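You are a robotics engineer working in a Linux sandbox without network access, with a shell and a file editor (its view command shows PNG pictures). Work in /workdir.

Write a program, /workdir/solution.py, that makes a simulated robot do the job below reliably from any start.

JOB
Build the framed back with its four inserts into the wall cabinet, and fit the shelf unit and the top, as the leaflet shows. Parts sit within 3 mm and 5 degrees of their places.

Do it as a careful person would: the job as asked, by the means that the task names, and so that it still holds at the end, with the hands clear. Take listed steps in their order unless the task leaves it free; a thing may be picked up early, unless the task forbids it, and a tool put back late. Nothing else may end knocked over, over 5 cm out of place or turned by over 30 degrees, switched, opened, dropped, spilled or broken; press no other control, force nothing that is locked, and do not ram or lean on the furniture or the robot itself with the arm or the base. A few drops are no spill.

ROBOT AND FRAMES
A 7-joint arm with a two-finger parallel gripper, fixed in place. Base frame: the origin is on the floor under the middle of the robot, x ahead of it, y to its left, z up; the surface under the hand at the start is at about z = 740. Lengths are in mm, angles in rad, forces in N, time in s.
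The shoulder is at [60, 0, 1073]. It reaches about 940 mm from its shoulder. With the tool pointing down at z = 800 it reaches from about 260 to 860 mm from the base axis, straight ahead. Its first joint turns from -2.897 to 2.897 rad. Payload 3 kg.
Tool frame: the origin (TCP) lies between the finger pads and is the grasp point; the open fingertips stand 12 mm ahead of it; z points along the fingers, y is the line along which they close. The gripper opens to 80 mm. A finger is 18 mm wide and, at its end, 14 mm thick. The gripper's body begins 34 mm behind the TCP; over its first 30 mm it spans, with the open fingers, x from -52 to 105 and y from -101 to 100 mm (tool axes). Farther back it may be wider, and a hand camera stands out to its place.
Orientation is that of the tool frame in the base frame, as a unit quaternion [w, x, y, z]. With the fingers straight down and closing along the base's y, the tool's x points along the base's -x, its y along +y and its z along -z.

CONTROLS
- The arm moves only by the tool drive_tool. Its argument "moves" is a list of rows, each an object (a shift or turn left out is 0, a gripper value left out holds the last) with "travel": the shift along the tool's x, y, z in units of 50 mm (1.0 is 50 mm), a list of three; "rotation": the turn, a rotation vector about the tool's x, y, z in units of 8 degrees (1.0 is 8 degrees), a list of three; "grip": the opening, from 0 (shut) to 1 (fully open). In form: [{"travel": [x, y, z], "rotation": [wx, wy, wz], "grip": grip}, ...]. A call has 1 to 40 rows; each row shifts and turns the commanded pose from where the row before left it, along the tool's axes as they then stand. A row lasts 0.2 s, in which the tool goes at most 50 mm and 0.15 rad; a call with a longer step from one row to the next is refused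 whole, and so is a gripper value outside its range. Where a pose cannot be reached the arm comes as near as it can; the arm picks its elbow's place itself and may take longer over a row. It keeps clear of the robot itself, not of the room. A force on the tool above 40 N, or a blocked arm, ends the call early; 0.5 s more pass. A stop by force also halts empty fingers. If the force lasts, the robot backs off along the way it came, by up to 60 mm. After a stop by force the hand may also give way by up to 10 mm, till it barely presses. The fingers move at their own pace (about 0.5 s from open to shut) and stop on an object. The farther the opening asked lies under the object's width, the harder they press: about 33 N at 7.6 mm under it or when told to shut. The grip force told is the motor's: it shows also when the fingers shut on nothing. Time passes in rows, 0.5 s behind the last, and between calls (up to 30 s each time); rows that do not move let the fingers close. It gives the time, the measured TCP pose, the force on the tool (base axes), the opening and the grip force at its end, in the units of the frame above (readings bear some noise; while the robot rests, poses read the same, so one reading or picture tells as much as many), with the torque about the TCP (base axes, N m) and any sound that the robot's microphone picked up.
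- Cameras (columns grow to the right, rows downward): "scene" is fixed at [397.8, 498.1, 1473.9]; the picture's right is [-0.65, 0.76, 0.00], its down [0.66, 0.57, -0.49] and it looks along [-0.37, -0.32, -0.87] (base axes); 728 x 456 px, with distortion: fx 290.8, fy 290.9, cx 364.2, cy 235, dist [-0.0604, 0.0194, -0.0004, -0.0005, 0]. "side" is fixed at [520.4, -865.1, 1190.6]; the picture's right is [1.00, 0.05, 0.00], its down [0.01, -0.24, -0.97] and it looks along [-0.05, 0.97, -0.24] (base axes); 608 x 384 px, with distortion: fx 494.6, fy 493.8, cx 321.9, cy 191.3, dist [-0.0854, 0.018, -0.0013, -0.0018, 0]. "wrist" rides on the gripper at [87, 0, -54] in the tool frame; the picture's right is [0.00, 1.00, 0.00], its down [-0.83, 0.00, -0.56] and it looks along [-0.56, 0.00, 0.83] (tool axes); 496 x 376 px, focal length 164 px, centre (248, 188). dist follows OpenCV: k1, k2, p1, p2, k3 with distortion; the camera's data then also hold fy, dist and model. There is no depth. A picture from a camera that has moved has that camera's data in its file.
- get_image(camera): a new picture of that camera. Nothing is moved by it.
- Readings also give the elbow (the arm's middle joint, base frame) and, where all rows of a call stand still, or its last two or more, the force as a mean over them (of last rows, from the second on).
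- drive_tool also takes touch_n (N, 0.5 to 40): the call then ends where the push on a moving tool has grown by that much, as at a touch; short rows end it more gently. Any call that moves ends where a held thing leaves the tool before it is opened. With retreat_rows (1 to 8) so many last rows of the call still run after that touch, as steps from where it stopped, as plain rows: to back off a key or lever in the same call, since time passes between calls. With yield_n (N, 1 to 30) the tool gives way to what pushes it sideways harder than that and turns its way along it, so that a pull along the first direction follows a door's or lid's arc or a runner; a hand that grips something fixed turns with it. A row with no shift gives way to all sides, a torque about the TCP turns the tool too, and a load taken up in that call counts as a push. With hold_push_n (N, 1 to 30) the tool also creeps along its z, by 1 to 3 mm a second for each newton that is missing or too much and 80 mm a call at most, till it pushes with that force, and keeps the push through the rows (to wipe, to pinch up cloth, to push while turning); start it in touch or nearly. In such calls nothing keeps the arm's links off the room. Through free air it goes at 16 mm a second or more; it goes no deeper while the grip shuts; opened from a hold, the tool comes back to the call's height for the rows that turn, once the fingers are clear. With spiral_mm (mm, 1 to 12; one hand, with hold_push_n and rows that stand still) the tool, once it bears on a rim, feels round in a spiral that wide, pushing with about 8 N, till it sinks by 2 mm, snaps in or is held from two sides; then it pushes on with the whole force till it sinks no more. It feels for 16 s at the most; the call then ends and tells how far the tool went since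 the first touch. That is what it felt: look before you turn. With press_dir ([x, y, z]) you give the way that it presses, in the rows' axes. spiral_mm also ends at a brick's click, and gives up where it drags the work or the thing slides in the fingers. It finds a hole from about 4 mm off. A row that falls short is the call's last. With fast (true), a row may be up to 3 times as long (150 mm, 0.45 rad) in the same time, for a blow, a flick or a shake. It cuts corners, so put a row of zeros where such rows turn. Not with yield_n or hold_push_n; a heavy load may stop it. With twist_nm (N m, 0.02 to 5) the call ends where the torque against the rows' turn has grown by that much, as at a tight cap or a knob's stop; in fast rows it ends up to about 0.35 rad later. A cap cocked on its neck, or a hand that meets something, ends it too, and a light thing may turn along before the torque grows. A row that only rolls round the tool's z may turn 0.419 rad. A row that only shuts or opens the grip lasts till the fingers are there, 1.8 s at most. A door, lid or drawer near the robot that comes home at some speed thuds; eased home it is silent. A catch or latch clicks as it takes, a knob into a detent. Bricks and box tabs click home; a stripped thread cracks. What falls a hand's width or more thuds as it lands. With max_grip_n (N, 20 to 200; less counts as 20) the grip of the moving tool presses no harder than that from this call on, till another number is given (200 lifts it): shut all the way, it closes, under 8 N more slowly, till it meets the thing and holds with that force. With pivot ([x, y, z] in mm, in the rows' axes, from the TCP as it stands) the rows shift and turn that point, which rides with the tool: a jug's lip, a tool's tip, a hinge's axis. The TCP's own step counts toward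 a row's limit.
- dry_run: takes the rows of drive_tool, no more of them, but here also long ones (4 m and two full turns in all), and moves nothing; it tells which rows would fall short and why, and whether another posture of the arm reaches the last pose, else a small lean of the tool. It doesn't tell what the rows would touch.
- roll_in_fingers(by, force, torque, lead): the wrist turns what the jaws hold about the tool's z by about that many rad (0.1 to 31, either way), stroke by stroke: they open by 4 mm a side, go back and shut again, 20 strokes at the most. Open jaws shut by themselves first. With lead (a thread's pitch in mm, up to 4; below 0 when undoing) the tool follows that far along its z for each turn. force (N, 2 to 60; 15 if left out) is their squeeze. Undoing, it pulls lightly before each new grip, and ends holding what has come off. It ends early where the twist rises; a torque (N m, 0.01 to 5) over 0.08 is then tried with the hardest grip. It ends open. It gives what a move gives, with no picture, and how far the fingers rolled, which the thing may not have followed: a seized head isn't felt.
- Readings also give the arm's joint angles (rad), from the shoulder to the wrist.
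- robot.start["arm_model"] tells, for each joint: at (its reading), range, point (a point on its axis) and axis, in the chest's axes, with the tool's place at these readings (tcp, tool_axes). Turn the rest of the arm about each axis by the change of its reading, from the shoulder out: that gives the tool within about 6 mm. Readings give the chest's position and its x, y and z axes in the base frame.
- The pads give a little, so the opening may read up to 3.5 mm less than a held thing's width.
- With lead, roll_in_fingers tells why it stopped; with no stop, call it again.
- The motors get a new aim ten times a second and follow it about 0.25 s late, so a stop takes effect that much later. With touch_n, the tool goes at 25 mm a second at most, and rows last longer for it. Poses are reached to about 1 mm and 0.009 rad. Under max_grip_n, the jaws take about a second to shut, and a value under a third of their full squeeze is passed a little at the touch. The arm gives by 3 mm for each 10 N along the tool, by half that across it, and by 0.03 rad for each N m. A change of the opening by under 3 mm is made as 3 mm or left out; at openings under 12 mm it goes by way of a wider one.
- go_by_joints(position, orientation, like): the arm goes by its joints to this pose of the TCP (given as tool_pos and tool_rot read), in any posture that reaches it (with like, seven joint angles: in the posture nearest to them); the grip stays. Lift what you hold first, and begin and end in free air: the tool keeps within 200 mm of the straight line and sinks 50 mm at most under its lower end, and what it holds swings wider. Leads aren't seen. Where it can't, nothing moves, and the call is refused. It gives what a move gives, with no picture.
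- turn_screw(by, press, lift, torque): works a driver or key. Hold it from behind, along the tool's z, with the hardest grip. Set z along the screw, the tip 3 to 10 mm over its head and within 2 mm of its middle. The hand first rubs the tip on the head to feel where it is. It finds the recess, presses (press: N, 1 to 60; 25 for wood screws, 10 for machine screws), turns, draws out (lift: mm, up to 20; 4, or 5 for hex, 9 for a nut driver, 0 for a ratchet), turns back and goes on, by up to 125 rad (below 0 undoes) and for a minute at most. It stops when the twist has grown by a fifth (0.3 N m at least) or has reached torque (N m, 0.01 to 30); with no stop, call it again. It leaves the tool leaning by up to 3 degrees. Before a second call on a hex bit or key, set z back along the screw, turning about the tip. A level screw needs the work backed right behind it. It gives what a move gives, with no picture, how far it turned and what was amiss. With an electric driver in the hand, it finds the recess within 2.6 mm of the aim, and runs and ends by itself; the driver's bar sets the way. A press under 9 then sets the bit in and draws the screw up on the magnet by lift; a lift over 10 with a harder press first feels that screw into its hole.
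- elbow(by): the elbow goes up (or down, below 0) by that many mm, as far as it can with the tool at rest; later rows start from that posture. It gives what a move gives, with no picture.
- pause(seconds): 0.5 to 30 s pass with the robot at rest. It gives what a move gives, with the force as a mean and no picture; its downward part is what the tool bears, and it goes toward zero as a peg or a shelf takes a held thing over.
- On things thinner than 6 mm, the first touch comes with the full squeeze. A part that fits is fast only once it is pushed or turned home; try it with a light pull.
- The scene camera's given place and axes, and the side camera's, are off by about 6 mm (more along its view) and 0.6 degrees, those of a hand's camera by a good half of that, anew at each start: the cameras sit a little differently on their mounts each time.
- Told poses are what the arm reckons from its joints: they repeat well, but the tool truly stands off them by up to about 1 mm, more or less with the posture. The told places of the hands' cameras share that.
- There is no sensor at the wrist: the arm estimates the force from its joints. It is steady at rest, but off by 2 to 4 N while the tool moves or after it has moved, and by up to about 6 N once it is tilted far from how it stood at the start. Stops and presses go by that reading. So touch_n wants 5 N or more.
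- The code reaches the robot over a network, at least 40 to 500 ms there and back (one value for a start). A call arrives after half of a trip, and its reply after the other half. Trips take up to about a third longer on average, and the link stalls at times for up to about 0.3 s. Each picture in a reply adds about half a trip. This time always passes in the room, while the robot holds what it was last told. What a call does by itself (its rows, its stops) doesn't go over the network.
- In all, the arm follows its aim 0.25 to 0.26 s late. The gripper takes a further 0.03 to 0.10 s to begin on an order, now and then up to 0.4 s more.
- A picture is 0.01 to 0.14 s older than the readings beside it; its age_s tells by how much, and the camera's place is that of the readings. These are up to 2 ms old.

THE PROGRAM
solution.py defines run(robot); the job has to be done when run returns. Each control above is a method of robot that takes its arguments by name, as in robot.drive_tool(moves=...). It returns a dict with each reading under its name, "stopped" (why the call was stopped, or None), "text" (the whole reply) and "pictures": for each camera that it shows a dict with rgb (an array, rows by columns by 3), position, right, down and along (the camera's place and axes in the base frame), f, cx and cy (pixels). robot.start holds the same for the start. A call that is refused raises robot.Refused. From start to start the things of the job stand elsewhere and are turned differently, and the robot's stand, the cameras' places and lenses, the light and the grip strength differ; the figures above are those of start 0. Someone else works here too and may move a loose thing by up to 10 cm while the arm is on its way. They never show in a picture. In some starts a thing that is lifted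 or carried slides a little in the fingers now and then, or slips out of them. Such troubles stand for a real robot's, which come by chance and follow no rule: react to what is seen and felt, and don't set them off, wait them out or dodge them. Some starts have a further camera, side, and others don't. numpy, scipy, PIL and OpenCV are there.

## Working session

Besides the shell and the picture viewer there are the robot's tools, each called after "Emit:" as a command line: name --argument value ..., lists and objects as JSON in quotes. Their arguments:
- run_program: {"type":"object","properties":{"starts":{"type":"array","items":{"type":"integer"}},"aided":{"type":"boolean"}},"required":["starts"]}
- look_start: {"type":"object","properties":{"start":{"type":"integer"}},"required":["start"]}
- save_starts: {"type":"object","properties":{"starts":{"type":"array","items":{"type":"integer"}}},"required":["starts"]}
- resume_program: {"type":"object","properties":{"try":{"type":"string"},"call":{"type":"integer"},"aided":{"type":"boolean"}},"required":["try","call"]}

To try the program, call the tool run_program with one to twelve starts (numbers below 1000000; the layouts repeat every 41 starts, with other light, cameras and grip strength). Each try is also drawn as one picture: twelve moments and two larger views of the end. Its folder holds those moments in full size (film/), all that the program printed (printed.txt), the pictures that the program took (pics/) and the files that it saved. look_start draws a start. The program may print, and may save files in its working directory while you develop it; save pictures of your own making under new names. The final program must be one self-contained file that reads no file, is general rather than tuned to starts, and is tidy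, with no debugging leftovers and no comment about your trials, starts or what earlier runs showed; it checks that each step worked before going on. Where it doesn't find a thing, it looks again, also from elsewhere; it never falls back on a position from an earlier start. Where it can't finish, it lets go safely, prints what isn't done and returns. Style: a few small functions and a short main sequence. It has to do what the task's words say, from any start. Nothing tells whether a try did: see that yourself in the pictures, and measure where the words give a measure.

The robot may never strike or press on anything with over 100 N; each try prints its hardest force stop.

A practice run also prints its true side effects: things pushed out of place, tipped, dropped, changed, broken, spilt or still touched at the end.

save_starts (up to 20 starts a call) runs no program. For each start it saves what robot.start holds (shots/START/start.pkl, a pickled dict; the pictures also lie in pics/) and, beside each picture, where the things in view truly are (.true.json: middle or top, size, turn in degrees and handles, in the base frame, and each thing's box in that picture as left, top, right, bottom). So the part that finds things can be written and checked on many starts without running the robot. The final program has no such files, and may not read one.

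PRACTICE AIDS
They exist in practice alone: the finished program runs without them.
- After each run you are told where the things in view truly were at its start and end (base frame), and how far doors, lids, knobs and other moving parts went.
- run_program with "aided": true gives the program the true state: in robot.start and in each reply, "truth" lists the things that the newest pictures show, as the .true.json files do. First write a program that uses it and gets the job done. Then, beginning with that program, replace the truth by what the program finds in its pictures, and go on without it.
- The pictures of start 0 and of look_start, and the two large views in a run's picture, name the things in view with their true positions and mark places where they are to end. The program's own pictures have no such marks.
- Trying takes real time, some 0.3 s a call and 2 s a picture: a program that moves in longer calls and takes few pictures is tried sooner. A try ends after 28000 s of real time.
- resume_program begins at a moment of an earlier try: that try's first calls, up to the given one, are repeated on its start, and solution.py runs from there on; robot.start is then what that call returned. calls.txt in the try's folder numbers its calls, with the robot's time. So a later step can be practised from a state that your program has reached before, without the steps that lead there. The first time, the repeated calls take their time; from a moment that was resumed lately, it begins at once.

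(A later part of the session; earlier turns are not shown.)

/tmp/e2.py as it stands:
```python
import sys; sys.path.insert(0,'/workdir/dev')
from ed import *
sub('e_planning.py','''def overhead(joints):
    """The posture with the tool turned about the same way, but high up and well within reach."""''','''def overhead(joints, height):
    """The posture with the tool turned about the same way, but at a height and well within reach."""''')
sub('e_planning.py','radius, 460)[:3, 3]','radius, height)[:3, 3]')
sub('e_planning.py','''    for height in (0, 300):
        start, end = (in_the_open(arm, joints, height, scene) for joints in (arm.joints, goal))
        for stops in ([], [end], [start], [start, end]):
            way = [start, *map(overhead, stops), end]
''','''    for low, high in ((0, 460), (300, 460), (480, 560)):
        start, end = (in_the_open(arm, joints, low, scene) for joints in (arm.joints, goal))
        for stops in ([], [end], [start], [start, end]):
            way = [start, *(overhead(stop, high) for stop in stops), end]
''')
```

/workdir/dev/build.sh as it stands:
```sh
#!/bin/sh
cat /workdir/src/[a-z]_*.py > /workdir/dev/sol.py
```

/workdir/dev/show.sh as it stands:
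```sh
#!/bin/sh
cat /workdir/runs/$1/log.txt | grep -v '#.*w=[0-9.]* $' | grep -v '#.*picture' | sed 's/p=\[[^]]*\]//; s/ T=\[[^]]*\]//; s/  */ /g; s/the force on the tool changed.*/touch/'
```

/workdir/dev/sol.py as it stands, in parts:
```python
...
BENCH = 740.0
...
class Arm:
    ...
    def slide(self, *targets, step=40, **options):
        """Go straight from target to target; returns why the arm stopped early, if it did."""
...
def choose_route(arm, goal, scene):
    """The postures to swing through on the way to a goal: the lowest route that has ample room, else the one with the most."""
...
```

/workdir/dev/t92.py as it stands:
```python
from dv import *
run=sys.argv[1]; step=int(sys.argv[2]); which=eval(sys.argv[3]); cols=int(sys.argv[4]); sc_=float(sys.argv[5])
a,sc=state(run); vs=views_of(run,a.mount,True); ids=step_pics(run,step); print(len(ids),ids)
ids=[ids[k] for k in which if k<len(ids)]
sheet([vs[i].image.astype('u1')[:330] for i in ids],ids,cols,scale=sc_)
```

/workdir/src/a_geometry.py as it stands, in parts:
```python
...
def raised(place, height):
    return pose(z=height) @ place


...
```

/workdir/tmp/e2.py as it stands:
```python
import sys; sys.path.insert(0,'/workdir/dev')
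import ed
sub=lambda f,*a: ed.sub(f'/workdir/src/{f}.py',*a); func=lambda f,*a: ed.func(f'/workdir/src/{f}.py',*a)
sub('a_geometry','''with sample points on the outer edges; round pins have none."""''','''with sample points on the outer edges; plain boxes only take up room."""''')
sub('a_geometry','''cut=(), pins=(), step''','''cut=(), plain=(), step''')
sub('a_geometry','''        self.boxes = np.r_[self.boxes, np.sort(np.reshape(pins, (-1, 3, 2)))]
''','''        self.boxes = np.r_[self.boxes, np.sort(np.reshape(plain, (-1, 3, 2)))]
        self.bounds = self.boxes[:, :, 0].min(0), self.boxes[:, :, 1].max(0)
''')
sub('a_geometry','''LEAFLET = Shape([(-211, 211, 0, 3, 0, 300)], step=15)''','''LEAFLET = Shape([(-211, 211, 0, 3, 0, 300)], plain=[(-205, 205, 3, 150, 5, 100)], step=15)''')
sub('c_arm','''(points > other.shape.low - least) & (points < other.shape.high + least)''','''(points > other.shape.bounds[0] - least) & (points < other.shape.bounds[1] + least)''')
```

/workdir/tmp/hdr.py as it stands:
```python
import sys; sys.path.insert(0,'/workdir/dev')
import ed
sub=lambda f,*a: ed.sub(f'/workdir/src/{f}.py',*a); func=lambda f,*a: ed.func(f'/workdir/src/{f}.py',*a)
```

```bash
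cd /workdir; (cat tmp/hdr.py; cat <<'E'
sub('e_planning','''    route = choose_route(arm, goal, scene)
    print(''','''    if not (route := choose_route(arm, goal, scene)):
        arm.slide(raised(arm.aim, max(0, BENCH + 320 - arm.aim[2, 3])), step=20, touch_n=15)
        route = choose_route(arm, goal, scene)
    print(''')
E
) > tmp/e2.py; python3 tmp/e2.py; dev/build.sh; dev/show.sh 043_start430 | awk '/^STEP 6/{g=1} g' | awk '/SHIFT|shift/{h=1} h' | grep -v "^ middle rail\|travel\|watch" | cut -c1-140 | head -100;  cd dev; python t92.py 043_start430 6 'range(14,34)' 5 0.75
```

```text
 shift top rail 3.4 [120. 0. -25. 0. 0. 0.] [0. 0. 0. 0. 0. 0.] [ 0. 109.97 -0.66 -0.1 -0.01 0. ] 50
 slid 0 57.9 57.9
 far fit 0.97 [ 0.09 -0.46 -0.44 0.02 0.04 -0.01]
 near fit 0.96 [-0. -0. 0.02 0.02 0.03 -0.03]
 gripped 12.0 [ 0.08 0.63 0.02 0.03 -0.12 -0.02]
 hold middle rail 6.0 [ 58.5 -11.34 -14. -85.58 32.85 -32.85] [0. 1.5 0. 0. 0. 0. ]
 slid 0 38.3 38.3
 far fit 0.90 [ 0.12 -0.12 -0.26 -0. 0.02 -0. ]
 near fit 0.94 [-0.02 -0.09 -0.03 -0. -0.01 0.03]
 gripped 27.2 [-0.16 0.13 0.17 -0.07 -0.03 -0.02]
 fit middle rail 0.80 [ 0.13 0.22 0.5 0.51 -0.1 -0.01] 0.81 [ 0.02 0.03 0.4 0.82 -0.3 -0.02]
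 fit middle rail 0.45 [ 0.21 -0.21 -0. -0.09 -0.11 -0.01] 0.38 [-0.02 -0.34 0.02 -0.39 -0.32 -0. ]
 at [ 0. 0. 18. 0. 0. 0.] [-0.06 -0.19 18.37 -0.02 0.21 0.13] 
 at [ 0. 0. 15. 0. 0. 0.] [ 0.02 0.4 14.81 0.06 0.11 -0.03] 
 #687 drive t=1276.0 F=[0.8, 0.8, 4.0] w=27.2 stopped in row 4: touch
 at [ 0. 0. -3. 0. 0. 0.] [-0.09 0.22 0.52 0.04 0.07 0.07] STOP
 fit middle rail 0.00 [ 0. 0. 0. -0. -0. -0.] 0.00 [ 0. 0. 0. -0. -0. -0.]
 end [0.11 0.26 0.37 0.04 0.11 0. ] left 0.4
! stood up middle rail 3
! rake middle rail [725.56 70.58 837.76] [-0.31 0.02 -0.95] [-23.53 27.24 0. ] False
 slid 28 42.5 35.7
! found again middle rail [-125.67 -81.04 58.13 -4.93 -7.1 -89.9 ] [-0. 1. -0.02]
! measured middle rail [-126.63 -81.03 58.3 -6.46 -5.51 -89.88] [-0. 1. 0.01]
 hold middle rail 0.8 [ -0. 11.34 -14. 85.58 32.85 32.85] [0. 0. 0. 0. 0. 0.]
 slid 0 29.8 29.8
 far fit 0.94 [-0.14 0.15 0.02 -0. -0.07 -0.01]
 near fit 0.97 [ 0.23 -0.18 -0.08 -0. 0.01 0.02]
 gripped 27.2 [-0.58 -0.26 -0.47 -0.06 0.1 -0.14]
 fit middle rail 0.71 [ 1.04 1.11 0.5 1.42 -1.46 0.02] 0.85 [ 2.53 2.56 0.14 0.93 -0.94 0.06]
 fit middle rail 0.83 [ 0.2 0.27 -0.13 -0.03 -0.03 -0.01] 0.83 [ 0.72 0.84 0.02 -0.34 0.25 -0.03]
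 at [ 0. 0. 18. 0. 0. 0.] [-0.09 -0.46 18.08 -0.05 -0.26 -0.17] 
 at [ 0. 0. 15. 0. 0. 0.] [-0.08 -0.32 15.18 -0.05 -0.26 -0.17] 
 #790 drive t=1475.7 F=[-0.7, 0.0, 3.4] w=26.8 stopped in row 5: touch
 at [ 0. 0. -3. 0. 0. 0.] [-0.14 0.47 6.08 -0.05 -0.26 -0.17] STOP
 #792 drive t=1481.2 F=[-1.3, -0.7, 4.1] w=26.8 stopped in row 5: touch
 at [ 0. 0. -3. 0. 0. 0.] [ 0.38 0.3 6.05 0.31 0.04 -0.03] STOP
 fit middle rail 0.84 [-0.25 -0.03 0. -0.02 0.78 0. ] 0.85 [ 0.74 0.72 -0.36 -0.88 1.86 0. ]
 end [-1.06 -0.64 5.52 -0.27 0.6 -0.22] left 5.6
 RETRY
 at [ 0. -0.9 12.56 0. 0. 0. ] [-0.48 -1.05 12.58 -0.24 -0.01 0.26] 
 at [ 0. -0.9 9.56 0. 0. 0. ] [-0.69 -0.69 9.45 -0.38 0.04 0.23] 
 #798 drive t=1488.5 F=[-1.0, -0.1, 3.4] w=26.8 stopped in row 4: touch
 at [ 0. -0.9 -3. 0. 0. 0. ] [ 0.07 -0.92 5.2 -0.02 -0.15 0.36] STOP
 at [ 0. -0.9 -3. 0. 0. 0. ] [ 0.41 -0.3 3.76 0.4 0.03 -0.13] 
 fit middle rail 0.81 [-0.13 -0.27 0. -0.45 0.49 -0.01] 0.84 [ 0.9 0.57 -0.5 -1.67 1.85 -0. ]
 end [ 0.33 -0.08 4.3 -0.27 0.05 0.05] left 4.3
 RETRY
 at [ 0. 0.7 11.33 0. 0. 0. ] [-0.15 0.01 11.66 -0.54 0.18 -0.06] 
 at [0. 0.7 8.33 0. 0. 0. ] [-0.36 0.08 8.88 -0.4 0.12 -0.04] 
 #806 drive t=1502.0 F=[-0.8, -1.3, 2.2] w=26.8 stopped in row 5: touch
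 at [ 0. 0.7 -3. 0. 0. 0. ] [-0.01 1.28 3.95 -0.13 0.12 0.01] STOP
 #808 drive t=1507.4 F=[-2.5, 1.6, 4.0] w=26.8 stopped in row 4: touch
 at [ 0. 0.7 -3. 0. 0. 0. ] [-0.66 0.92 3.99 -0.09 0.21 0.05] STOP
 fit middle rail 0.84 [-0.06 -0.26 0. -0.43 0.37 -0.01] 0.86 [ 0.77 0.56 -0.44 -1.42 1.4 0. ]
 end [-0.32 1.04 3.97 -0.7 0.22 0.12] left 4.1
 RETRY
 at [ 1. -0.3 11.05 0. 0. 0. ] [ 1.14 -0.32 10.36 -0.23 0.09 -0.36] 
 at [ 1. -0.3 8.05 0. 0. 0. ] [ 1.21 -0.39 8.16 -0.23 0.09 -0.36] 
 #814 drive t=1515.1 F=[-0.8, 1.0, 3.8] w=26.8 stopped in row 5: touch
 at [ 1. -0.3 -3. 0. 0. 0. ] [ 1.14 0.53 3.5 -0.1 0.15 -0.33] STOP
 #816 drive t=1520.7 F=[-2.0, -1.0, -0.5] w=26.8 stopped in row 4: touch
 at [ 1. -0.3 -3. 0. 0. 0. ] [ 1.25 -0.49 3.38 0.45 -0.12 0.09] STOP
 fit middle rail 0.77 [-0.26 -0.03 0. -0.17 0.54 0. ] 0.82 [ 0.65 0.69 -0.46 -1.09 1.65 0.01]
 end [ 1.25 3.44 2.59 -1.96 0.37 0.12] left 2.9
 RETRY
! withdraw
 fit middle rail 0.81 [ 0.28 -0.03 0.55 0.08 0.11 0.01] 0.90 [ 2.36 2.09 3.09 -1.97 2.15 -0. ]
 fit middle rail 0.90 [ 0.18 0.17 -0. 0.01 -0.03 0. ] 0.92 [ 0.4 0.43 -0.04 -0.15 0.1 0. ]
 at [ 0. 0. 18. 0. 0. 0.] [ 0.28 0.79 17.93 0. 0.07 -0.18] 
 at [ 0. 0. 15. 0. 0. 0.] [ 0.22 0.03 14.7 -0.03 -0.03 -0.23] 
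 #834 drive t=1542.5 F=[-3.1, 0.0, 0.1] w=27.2 stopped in row 4: touch
 at [ 0. 0. -3. 0. 0. 0.] [-0.24 0.12 3.89 -0.08 -0.01 -0.27] STOP
 #836 drive t=1547.9 F=[-1.3, -0.2, 2.3] w=26.8 stopped in row 4: touch
 at [ 0. 0. -3. 0. 0. 0.] [-0.64 1.17 3.63 0.25 0.13 0.31] STOP
 fit middle rail 0.86 [-0.02 -0.13 -0. 0.15 0.51 -0. ] 0.87 [ 0.17 0.06 -0.02 -0.17 0.83 -0. ]
 end [0.57 0.99 4.94 0.02 0.48 0.14] left 4.9
 RETRY
 at [-1. 0.4 11.95 0. 0. 0. ] [-1.01 -0.83 12.37 -0.1 -0.03 0.1 ] 
 at [-1. 0.4 8.95 0. 0. 0. ] [-1.07 0.66 8.78 -0.1 -0.03 0.1 ] 
 #842 drive t=1555.5 F=[-2.2, 1.4, 2.6] w=27.2 stopped in row 5: touch
 at [-1. 0.4 -3. 0. 0. 0. ] [-0.77 0.25 4.96 -0.04 -0.17 0.03] STOP
 #844 drive t=1561.3 F=[-1.0, -0.8, 1.5] w=27.2 stopped in row 5: touch
 at [-1. 0.4 -3. 0. 0. 0. ] [-0.71 0.72 4.15 0.23 -0.17 0.08] STOP
 fit middle rail 0.85 [-0.42 -0.3 0.01 -0.29 0.57 -0. ] 0.86 [-0.21 -0.05 0.07 -0.84 1.09 0. ]
 end [-0.62 -0.34 3.8 -0.91 0.01 -0.14] left 3.9
 RETRY
 at [ 0. -1.5 10.91 0. 0. 0. ] [ 0.2 -1.23 10.98 -0.38 0.03 -0.08] 
 at [ 0. -1.5 7.91 0. 0. 0. ] [ 0.13 -2. 7.38 -0.38 0.03 -0.08] 
 #850 drive t=1568.8 F=[-2.4, -0.4, 3.9] w=27.2 stopped in row 5: touch
 at [ 0. -1.5 -3. 0. 0. 0. ] [ 0.35 -1.36 3.68 -0.38 0.03 -0.08] STOP
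 #852 drive t=1574.4 F=[-2.1, 0.3, 1.2] w=27.2 stopped in row 4: touch
 at [ 0. -1.5 -3. 0. 0. 0. ] [ 0.53 -1.77 3.37 0.27 -0.02 -0.23] STOP
 fit middle rail 0.85 [-0.27 -0.31 0.01 -0.33 0.44 -0. ] 0.85 [ 0.03 0.04 -0.02 -1.02 1.08 0. ]
 end [ 0.3 -1.75 3.26 -0.69 0.06 -0.27] left 3.3
 RETRY
 at [ 2.5 -0.3 10.34 0. 0. 0. ] [ 1.93 -0.13 10.01 -0.19 0.01 0.18] 
 at [ 2.5 -0.3 7.34 0. 0. 0. ] [ 1.84 -0.22 6.79 -0.21 -0.04 0.27] 
 #858 drive t=1582.0 F=[0.0, 0.5, 2.9] w=27.2 stopped in row 5: touch
 at [ 2.5 -0.3 -3. 0. 0. 0. ] [ 2.45 0.24 3.15 -0.32 -0.04 0.15] STOP
 #860 drive t=1587.2 F=[-1.7, -1.2, 2.2] w=27.2 stopped in row 3: touch
164 [570, 576, 579, 592, 596, 600, 604, 609, 614, 622, 631, 638, 641, 656, 663, 666, 677, 680, 684, 689, 699, 703, 707, 719, 723, 727, 732, 739, 745, 755, 759, 764, 767, 780, 783, 787, 794, 802, 810, 818, 824, 827, 831, 838, 846, 854, 862, 870, 879, 887, 891, 895, 899, 904, 912, 916, 920, 924, 928, 933, 941, 948, 954, 957, 969, 972, 976, 983, 991, 999, 1007, 1013, 1016, 1020, 1027, 1035, 1043, 1051, 1059, 1069, 1072, 1076, 1081, 1087, 1097, 1103, 1106, 1118, 1121, 1125, 1132, 1140, 1148, 1156, 1162, 1165, 1169, 1176, 1184, 1192, 1200, 1208, 1220, 1223, 1227, 1232, 1238, 1244, 1254, 1260, 1263, 1275, 1278, 1282, 1289, 1297, 1305, 1313, 1319, 1322, 1326, 1333, 1341, 1349, 1357, 1365, 1375, 1378, 1382, 1387, 1393, 1399, 1405, 1412, 1415, 1419, 1424, 1430, 1436, 1442, 1449, 1459, 1465, 1468, 1480, 1483, 1487, 1494, 1502, 1510, 1518, 1524, 1527, 1531, 1538, 1546, 1554, 1562, 1570, 1580, 1583, 1587, 1592, 1598]
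```

View /workdir/tmp/a.png

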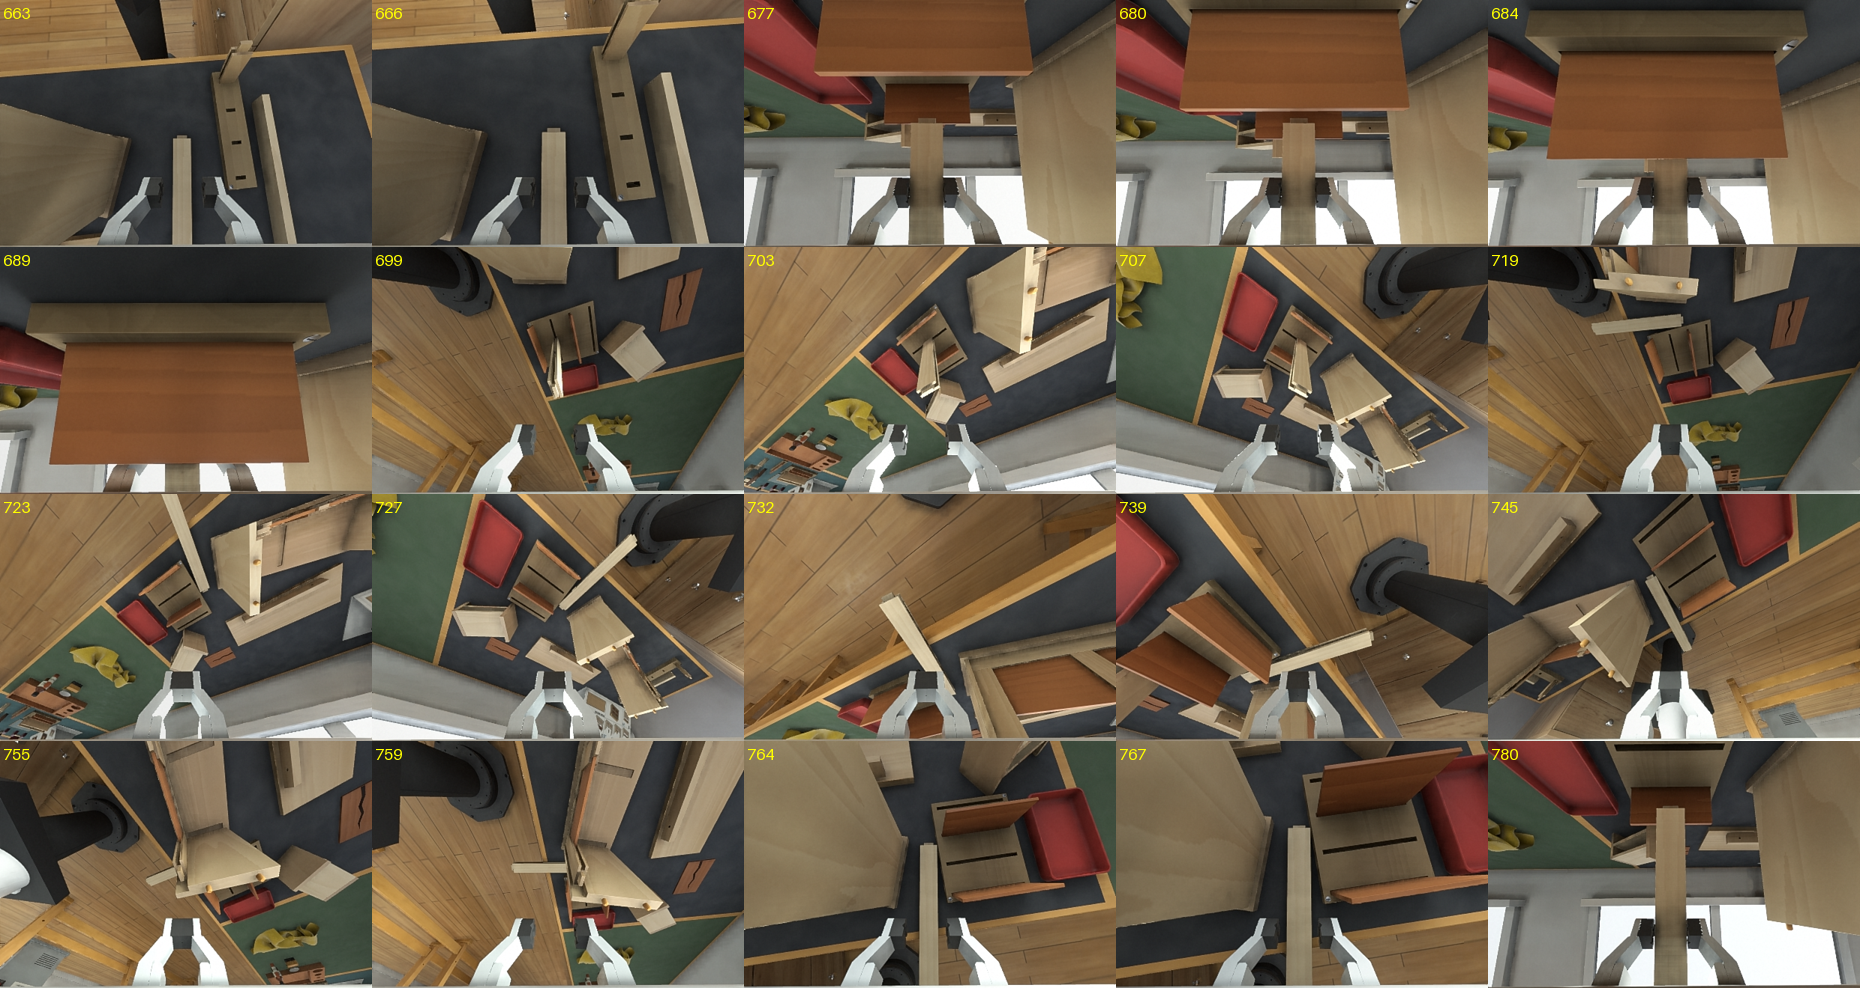

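```bash
cd /workdir && wc -l src/*.py && cat dev/final.sh && cat dev/use.sh
```

```text
  210 src/a_geometry.py
  321 src/b_vision.py
  159 src/c_arm.py
  182 src/d_survey.py
  316 src/e_planning.py
  206 src/f_handling.py
  310 src/g_placing.py
   50 src/h_main.py
 1754 total
#!/bin/sh
# writes the self-contained solution.py
cd /workdir/dev; ./build.sh
python - <<'P'
import re
s=open('/workdir/dev/sol.py').read()
s=''.join(l for l in s.splitlines(True) if not re.match(r' *print\("(   |! )',l) and not l.rstrip().endswith('# dev'))
s=re.sub(r'\n{4,}','\n\n\n',s).rstrip()+'\n'
open('/workdir/solution.py','w').write(s)
P
python -m py_compile /workdir/solution.py; python -m pyflakes /workdir/solution.py 2>/dev/null; grep -c "" /workdir/solution.py; grep -n "print(" /workdir/solution.py
#!/bin/sh
# use.sh 'RESUME=...' 'STOP=3' ... : writes the dev solution.py
cd /workdir/dev; ./build.sh; cp wrapper.py ../solution.py; for a in "$@"; do echo "$a" >> ../solution.py; done
```

```bash
cd /workdir && cat src/e_planning.py
```

```text
# ---------------------------------------------------------------- planning

# Where the fingers may take a part: the thickness between them, the grip's frame, shifts along it and up from it.
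GRIPS = {BOTTOM_RAIL: (12, pose(z=22), (0, 25, 50, 75, 100, 120, 136), (0, 3)),
         MID_RAIL: (12, pose(z=18), (0, 25, 50, 75, 95, 110), (0, 7)),
         TOP_RAIL: (12, pose(z=18), (0, 25, 50, 75, 100, 120, 136), (0, 7)),
         STILE: (12, pose(x=-5, z=143), (0, 7), (0, 6, 13)),
         MUNTIN: (12, pose(z=54), (0,), (0, 6)),
         INSERT: (4, pose(z=46), (0, 15, 30, 45), (0, 12)),
         SHELF: (10, pose(x=-67, z=88, rz=90), (0, 18, 32), (0, 4)),
         TOP: (12, pose(y=-46, z=28), (0, 25, 50, 75, 100), (0, 4))}
Hold = collections.namedtuple("Hold", "cost grasp width lean opening joints seat")


def ajar(width):
    """The opening at which the fingers just clear a part."""
    return max(width + 5, 13)


def standing_grasps(shape):
    width, frame, shifts, rises = GRIPS[shape]
    for x, z, turn, tilt in itertools.product({*shifts, *np.negative(shifts)}, rises, (0, 180), (0, -12, 12, -24, 24, -36, -48)):
        cost = (x / (25 if shape is TOP else 35)) ** 2 + z / 4 + abs(tilt) / 12
        yield cost, frame @ pose(x, 0, z, rz=turn) @ DOWN @ pose(ry=tilt), width


def lying_grasps(shape, turn):
    """From above, or slanting so that the hand can give the part a quarter turn; the fingertips just clear the ground."""
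    body = Shape(shape.hull[0]) if shape is SHELF else shape
    for heading in range(0, 360, 90):
        frame = inv(resting(body, pose(rz=heading) @ turn))
        length, width, height = abs((body.high - body.low) @ frame[:3, :3])
        shifts = {0} | {side * (length / 2 - end) for side in (1, -1) for end in (8, 22, 45, 65) if end < length / 2}
        for x, tilt in itertools.product(shifts if width < 72 else (), (0, 20, 42, -48)):
            fingertip = 12 * np.cos(np.radians(tilt)) + 9 * np.sin(np.radians(abs(tilt)))
            z = max(height - 18, fingertip + height / 5)
            yield abs(x) / 40 + abs(tilt) / 20 - 5, frame @ pose(x, 0, z) @ DOWN @ pose(ry=tilt), width


@functools.cache
def grasps(shape, way):
    """Costs, tool poses in its frame and widths for taking a part that lies in one of the ways; the best first."""
    found = lying_grasps(shape, LIES[way]) if way else standing_grasps(shape)
    return sorted(((cost, grasp, width) for cost, grasp, width in found
                   if gap(Thing(hand(round(ajar(width))), grasp), Thing(shape, np.eye(4))) > 2), key=lambda f: f[0])


def reach(tool, height, opening, scene, limit=99, start=None):
    """Cost and posture for coming straight down from a height to a pose, or to the start of a short way there.

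    There is no posture where the cost is over the limit; lack of room costs 100.
    """
    def tightness(room):
        return max(0, 12 - room) / 3 + max(0, 3 - room) * 3 + 100 * (room <= 0)

    base, near = tightness(hand_room(tool, opening, scene)), [tool] if start is None else [tool, start]
    best, tools = (limit - base, None), near + [raised(near[-1], height * share) for share in (0.5, 1)]
    for extra, joints in enumerate(postures(tool) if best[0] > 0 else ()):
        way = [joints]
        while len(way) < len(tools) and way[-1] is not None:
            way.append(solve(tools[len(way)], way[-1]))
        if way[-1] is not None:
            margin = np.minimum(way - JOINT_LOW, JOINT_HIGH - way).min()
            room = min(arm_room(q, scene) for q in way[:len(near)])
            best = min(best, (extra + tightness(room - 3) + max(0, 0.2 - margin) * 20, way[-1]), key=lambda b: b[0])
        if best[0] <= extra + 1:
            break
    return (np.inf, None) if best[1] is None else (base + best[0], best[1])


def descent(tool, height, arm, scene, start=None):
    """The best posture for coming down to a pose, however tight it is."""
    if (joints := reach(tool, height, arm.opening, scene, np.inf, start)[1]) is None:
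        raise Trouble("the place is out of reach")
    return joints


def take(part, grasp, width, scene, limit):
    """The best way to close on a part with a grasp, or None; on a loose one, the hand may be offset or lean sideways."""
    loose, best = not part.carrier and width < 40, None
    for y, roll in ((0, 0), (1.5, 0), (-1.5, 0), (0, 9), (0, -9), (0, 18), (0, -18))[:7 if loose else 1]:
        lean, opening, extra = pose(y=y, rx=roll), ajar(width) + abs(roll) / 2.2, abs(y) + abs(roll) / 1.5
        if extra < limit:
            cost, joints = reach(part.pose @ grasp @ lean, 90, opening, scene, limit - extra)
            if joints is not None:
                best, limit = Hold(cost + extra, grasp, width, lean, opening, joints, None), cost + extra
    return best


def on_bench(part, scene):
    """Whether at least the middle half of a part is over the bench."""
    points = apply(inv(first(FURNITURE, scene).pose) @ part.pose, (part.shape.points + part.shape.middle) / 2)
    return ((BENCH_TOP.low - 20 < points) & (points < BENCH_TOP.high + 10))[:, :2].all()


def ground(part):
    """The frame on the bench under a part."""
    return pose(*part.middle[:2], BENCH, rz=direction((part.pose @ inv(LIES[lie(part.pose)]))[:, 0]))


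def spots(part, turn, scene):
    """Free places on the bench for a part that is turned so, the nearest first."""
    here = ground(part)
    room = 12 if lie(part.pose) else min(8, *(gap(part, thing) - 1 for thing in scene))
    steps = (0, 35, -35, 70, -70, 110, -110, 160, -160, 220, -220, 300, -300)
    for x, y, yaw in sorted(itertools.product(steps, steps, (0, 25, -25, 60, -60, 90)), key=lambda m: norm(np.multiply(m, (1, 1, 2)))):
        spot = Thing(part.shape, here @ pose(x, y, rz=yaw) @ resting(part.shape, turn))
        if on_bench(spot, scene) and all(gap(spot, thing, 13) > room for thing in scene):
            yield spot


def vacant(seats, scene):
    return [seat for seat in seats if all(norm(t.middle - seat.middle) > 35 for t in riders(seat.carrier, scene))]


def stands(part, scene):
    """Seats in a rack or on the bench in which a quarter turn stands a fallen part upright, or at least on end."""
    shape, way = part.shape, lie(part.pose)
    on_end = way == 1 or (way > 3 and shape not in POSTS)
    turns = LIES[2:4] if on_end else LIES[:1 + (shape in REVERSIBLE)]
    if shape in FLAT or (shape is MID_RAIL and on_end):
        rack = first(POST_RACK if shape in POSTS else INSERT_RACK, scene)
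        sockets = [Thing(kind, place, rack) for kind, place in CONTENTS[rack.shape] if kind in (shape, INSERT)]
        return [Thing(shape, raised(socket.place, 6 * (shape is MID_RAIL)) @ resting(shape, turn), rack)
                for socket in vacant(sockets, scene) for turn in turns]
    return [spot for turn in turns for spot in itertools.islice(spots(part, turn, scene), 0, 40, 5)]


def choose_hold(part, seats, scene, limit):
    """The hold that best suits both where a part is and one of its seats, or None; a fallen part's seats are its stands."""
    best, turns = None, (0, 180)[:1 + (part.shape in SYMMETRIC)]
    drop = 3 * (part.shape is STILE and limit > 15)         # at a pinch, a stile falls the last bit by itself
    seats = [Thing(seat.shape, seat.place @ pose(rz=turn), seat.carrier)
             for seat in (stands(part, scene) if lie(part.pose) else seats) for turn in turns]
    for cost, grasp, width in grasps(part.shape, lie(part.pose)):
        goals = [(seat, goal) for seat in seats if (goal := raised(seat.pose @ grasp, drop))[2, 2] < -0.6]
        hold = cost < limit and goals and take(part, grasp, width, scene, limit - cost)
        for seat, goal in goals if hold else ():
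            blind = seat.carrier and ((seat.place @ grasp)[0, 0] * seat.place[0, 3] > 20 or goal[2, 0] > 0.6)
            total = cost + hold.cost + 8 * bool(blind) + 6 * bool(hold.lean[1, 2])
            height = 225 - seat.place[2, 3] if seat.carrier is scene[0] else 70
            if total < limit and (total := total + reach(goal, height, ajar(width), scene, limit - total)[0]) < limit:
                best, limit = hold._replace(cost=total, seat=seat), total
    return best


def free_way(tools, joints, opening, scene):
    """Whether arm and hand have room as the tool goes on from a posture through some poses."""
    for tool in tools:
        joints = solve(tool, joints)
        if joints is None or arm_room(joints, scene) < 5 or hand_room(tool, opening, scene) < 1:
            return False
    return True


def passable(part, hold, spot, height, scene):
    """Whether a held part can go to a spot and be let go there: straight at a height over the bench, or else by the joints."""
    start, goal = part.pose @ hold.grasp @ hold.lean, spot.pose @ hold.grasp
    if height is None:
        return reach(goal, 90, hold.opening, scene, 15)[1] is not None
    room = min(5, *(gap(part, thing) - 1 for thing in scene))
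    tools = between(raised(start, height), raised(goal, height), 15, 6) + [goal, raised(goal, 80)]
    return free_way(tools, hold.joints, hold.opening, scene) and all(
        gap(Thing(part.shape, tool @ inv(hold.grasp)), thing, 6) >= room for tool in tools for thing in scene)


def choose_shift(part, seats, scene, later):
    """How to shift a part, or one beside it, such that it can be taken to its seat in a later scene; or None."""
    later = without(part, later)
    for thing in [part] + [t for t in later if t.shape in GRIPS and not t.carrier and gap(part, t) < 25]:
        way, others = lie(thing.pose), without(thing, scene)
        holds = holds_on(thing, others)
        for spot in spots(thing, LIES[way], others) if holds else ():
            moved, rest = (spot, later) if thing is part else (part, without(thing, later) + [spot])
            for height, hold in itertools.product((0.5, 50, 130, None), holds[:12]) if choose_hold(moved, seats, rest, 12) else ():
                balanced = thing.shape is not TOP or abs(hold.grasp[0, 3]) < 60
                if (height == 0.5 or balanced) and passable(thing, hold, spot, height, others):
                    return thing, hold, spot, height
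    return None


def holds_on(part, scene):
    """All the ways to close on a part where it is, the best first."""
    holds = [hold._replace(cost=hold.cost + cost / 4) for cost, grasp, width in grasps(part.shape, lie(part.pose))
             if (hold := take(part, grasp, width, scene, 28))]
    return sorted(holds, key=lambda hold: hold.cost)


def freedom(part, scene):
    """How well the hand can get at a part, and how safe it is from the bench's edge."""
    holds = (take(part, grasp, width, scene, 16) for _, grasp, width in grasps(part.shape, lie(part.pose)))
    hardship = next((hold.cost for hold in holds if hold), 80)
    middle = apply(inv(first(FURNITURE, scene).pose), part.middle)
    brink = min(50, *(middle - BENCH_TOP.low)[:2], *(BENCH_TOP.high - middle)[:2])
    return min(gap(part, thing, 30) for thing in scene) + brink - max(700, norm((part.middle - SHOULDER)[:2])) / 8 - hardship


def strokes(part, scene):
    """The shifts over the bench for which a part has room, with how free each leaves it; the best first."""
    found, rooms = [], [min(gap(part, thing), 2) - 2.5 for thing in scene]
    settled = ground(part) @ resting(part.shape, LIES[lie(part.pose) or 4 * (part.shape in FLAT)])
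    for angle in direction(part.pose[:, part.shape.long]) + np.arange(0, 360, 15):
        for far in range(12, 301, 12):
            stroke = far * pose(rz=angle)[:3, 0]
            moved = Thing(part.shape, pose(*stroke) @ part.pose)
            if not on_bench(moved, scene) or any(gap(moved, thing, 2) < room for thing, room in zip(scene, rooms)):
                break
            if far in (36, 72, 120, 180, 240, 300):
                found.append((freedom(Thing(part.shape, pose(*stroke) @ settled), scene) - far / 8, stroke))
    return sorted(found, key=lambda f: -f[0])


def touches(part, stroke):
    """Costs and tool poses for the shut fingers to come down on a part, or just behind it, before a stroke; the best first."""
    frame = pose(*part.middle[:2], rz=direction(stroke))
    points, found = apply(inv(frame) @ part.pose, part.shape.points), []
    lengthwise = (inv(frame) @ part.pose)[:3, part.shape.long] * part.shape.radius
    pressable = norm(stroke) < 130 and (part.shape not in FLAT or lie(part.pose) > 3)
    leans = [(0, 0), *itertools.product((18, 34, 48), range(0, 360, 45))]
    for (lean, azimuth), heading in itertools.product(leans, range(0, 360, 90)):
        turn = pose(rz=direction(lengthwise) + azimuth) @ pose(ry=lean) @ pose(rz=heading - azimuth) @ DOWN
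        tips = apply(turn, fingers(0).points)
        lowest = tips[tips[:, 2] < tips[:, 2].min() + 1].mean(0)
        for y in (0, 9, -9, 20, -20):
            if len(band := points[abs(points[:, 1] - y) < 12]):
                rear = band[band[:, 0] < band[:, 0].min() + 8]
                z = max(BENCH + 1.3, rear[:, 2].min() * 0.7 + rear[:, 2].max() * 0.3) - tips[:, 2].min()
                x = rear[:, 0].min() - 5 - tips[tips[:, 2] + z < band[:, 2].max() + 5, 0].max()
                found.append((lean / 5 + abs(y) / 3, frame @ pose(x, y - lowest[1], z) @ turn, False))
        for share in (0, 0.35, -0.35, 0.7, -0.7, 0.92, -0.92) if pressable else ():
            x, y, _ = share * lengthwise
            top = points[norm(points[:, :2] - (x, y), axis=1) < 38, 2].max()
            found.append((20 + lean / 5 + 20 * abs(share), frame @ pose(*(x, y, top) - lowest) @ turn, True))
    return sorted(found, key=lambda f: f[0])


def choose_stroke(part, scene, tried):
    """A new way for the shut fingers to push or draw a part into the open: posture, start, stroke and whether they press on it."""
    best, plan = freedom(part, scene) - 60, None
    for gain, stroke in strokes(part, scene)[:30]:
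        for cost, start, pressing in touches(part, stroke):
            if gain - cost <= best:
                break
            if any(norm((start - old)[:3, 3]) < 10 and norm(stroke - way) < 40 for _, old, way, _ in tried):
                continue
            joints = reach(start, 60, 0, scene if pressing else scene + [part], 16)[1]
            if joints is not None and free_way(between(start, pose(*stroke) @ start, 15, 6), joints, 0, scene):
                best, plan = gain - cost, (joints, start, stroke, pressing)
    return plan


def choose_part(shape, seats, scene):
    """The loose part of a shape to go next, and its hold if it has a good one.

    One that has fallen against the carcass has to go first; else a fallen one is preferred, and then the farthest.
    """
    parts = [thing for thing in scene if thing.shape is shape and not in_cabinet(thing)]
    parts.sort(key=lambda part: (bool(part.carrier and not lie(part.pose)), -norm(part.middle - SHOULDER)))
    parts = [part for part in parts if gap(part, scene[0]) < 10] or parts
    for limit, part in itertools.product((15, 28) if shape in FLAT else (15,), parts):
        if hold := choose_hold(part, seats, without(part, scene), limit):
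            return part, hold
    return parts[0], None


def overhead(joints, height):
    """The posture with the tool turned about the same way, but at a height and well within reach."""
    tool = link_poses(joints)[-1]
    radius = np.clip(norm((tool[:3, 3] - SHOULDER)[:2]), 380, 540)
    tool[:3, 3] = viewpoint(bearing(tool[:3, 3]), radius, height)[:3, 3]
    return next((q for turn in (0, 25, -25, 50, -50) if (q := solve(tool @ pose(rz=turn), joints)) is not None), joints)


def room_along(arm, postures, scene):
    """How near arm, hand and load come to anything while they swing through some postures."""
    steps = [q for a, b in zip(postures, postures[1:]) for q in np.linspace(a, b, int(abs(b - a).max() / 0.06) + 1)]
    return min(min(arm_room(q, scene), hand_room(link_poses(q)[-1], arm.opening, scene, arm.load)) for q in steps)


def in_the_open(arm, joints, height, scene):
    """The posture raised straight up till it has room all round and is at least so high, as far as the arm reaches."""
    while link_poses(joints)[-1][2, 3] < BENCH + height or room_along(arm, [joints] * 2, scene) < 30:
        if (higher := solve(raised(link_poses(joints)[-1], 20), joints)) is None:
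            break
        joints = higher
    return joints


def choose_route(arm, goal, scene):
    """The postures to swing through on the way to a goal: the lowest route that has ample room, else the one with the most."""
    room, route = 5, None
    for low, high in ((0, 0), (180, 0), (240, 0), (300, 0), (360, 0), (420, 0), (0, 460), (300, 460), (480, 560)):
        start, end = (in_the_open(arm, joints, low, scene) for joints in (arm.joints, goal))
        for stops in ([], [end], [start], [start, end])[:4 if high else 1]:
            way = [start, *(overhead(stop, high) for stop in stops), end]
            if (here := room_along(arm, way, scene)) > 26:
                return way
            room, route = max((room, route), (here, way), key=lambda option: option[0])
    return route


def travel(arm, goal, scene):
    """Go to a posture: straight up out of a narrow place, by the joints through free air, and straight down."""
    if not (route := choose_route(arm, goal, scene)):
        arm.slide(raised(arm.aim, max(0, BENCH + 320 - arm.aim[2, 3])), step=20, touch_n=15)
        route = choose_route(arm, goal, scene)
    print("   travel", route and round(room_along(arm, route, scene)), route and len(route), route and [round((link_poses(a)[-1] - link_poses(b)[-1])[2, 3]) for a, b in ((route[0], arm.joints), (route[-1], goal))])
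    if not route or (route[0] is not arm.joints and arm.slide(link_poses(route[0])[-1], step=20)):
        raise Unreachable("the arm finds no free way")
    for start, end in zip(route, route[1:]):    # in short swings, as the robot may take a way of its own on a long one
        for joints in np.linspace(start, end, 2 + int(abs(end - start).max() / 0.8))[1:]:
            arm.swing(joints)
    if route[-1] is not goal and arm.slide(link_poses(goal)[-1], step=20, touch_n=15):
        raise Unreachable("the hand meets something on its way down")
```

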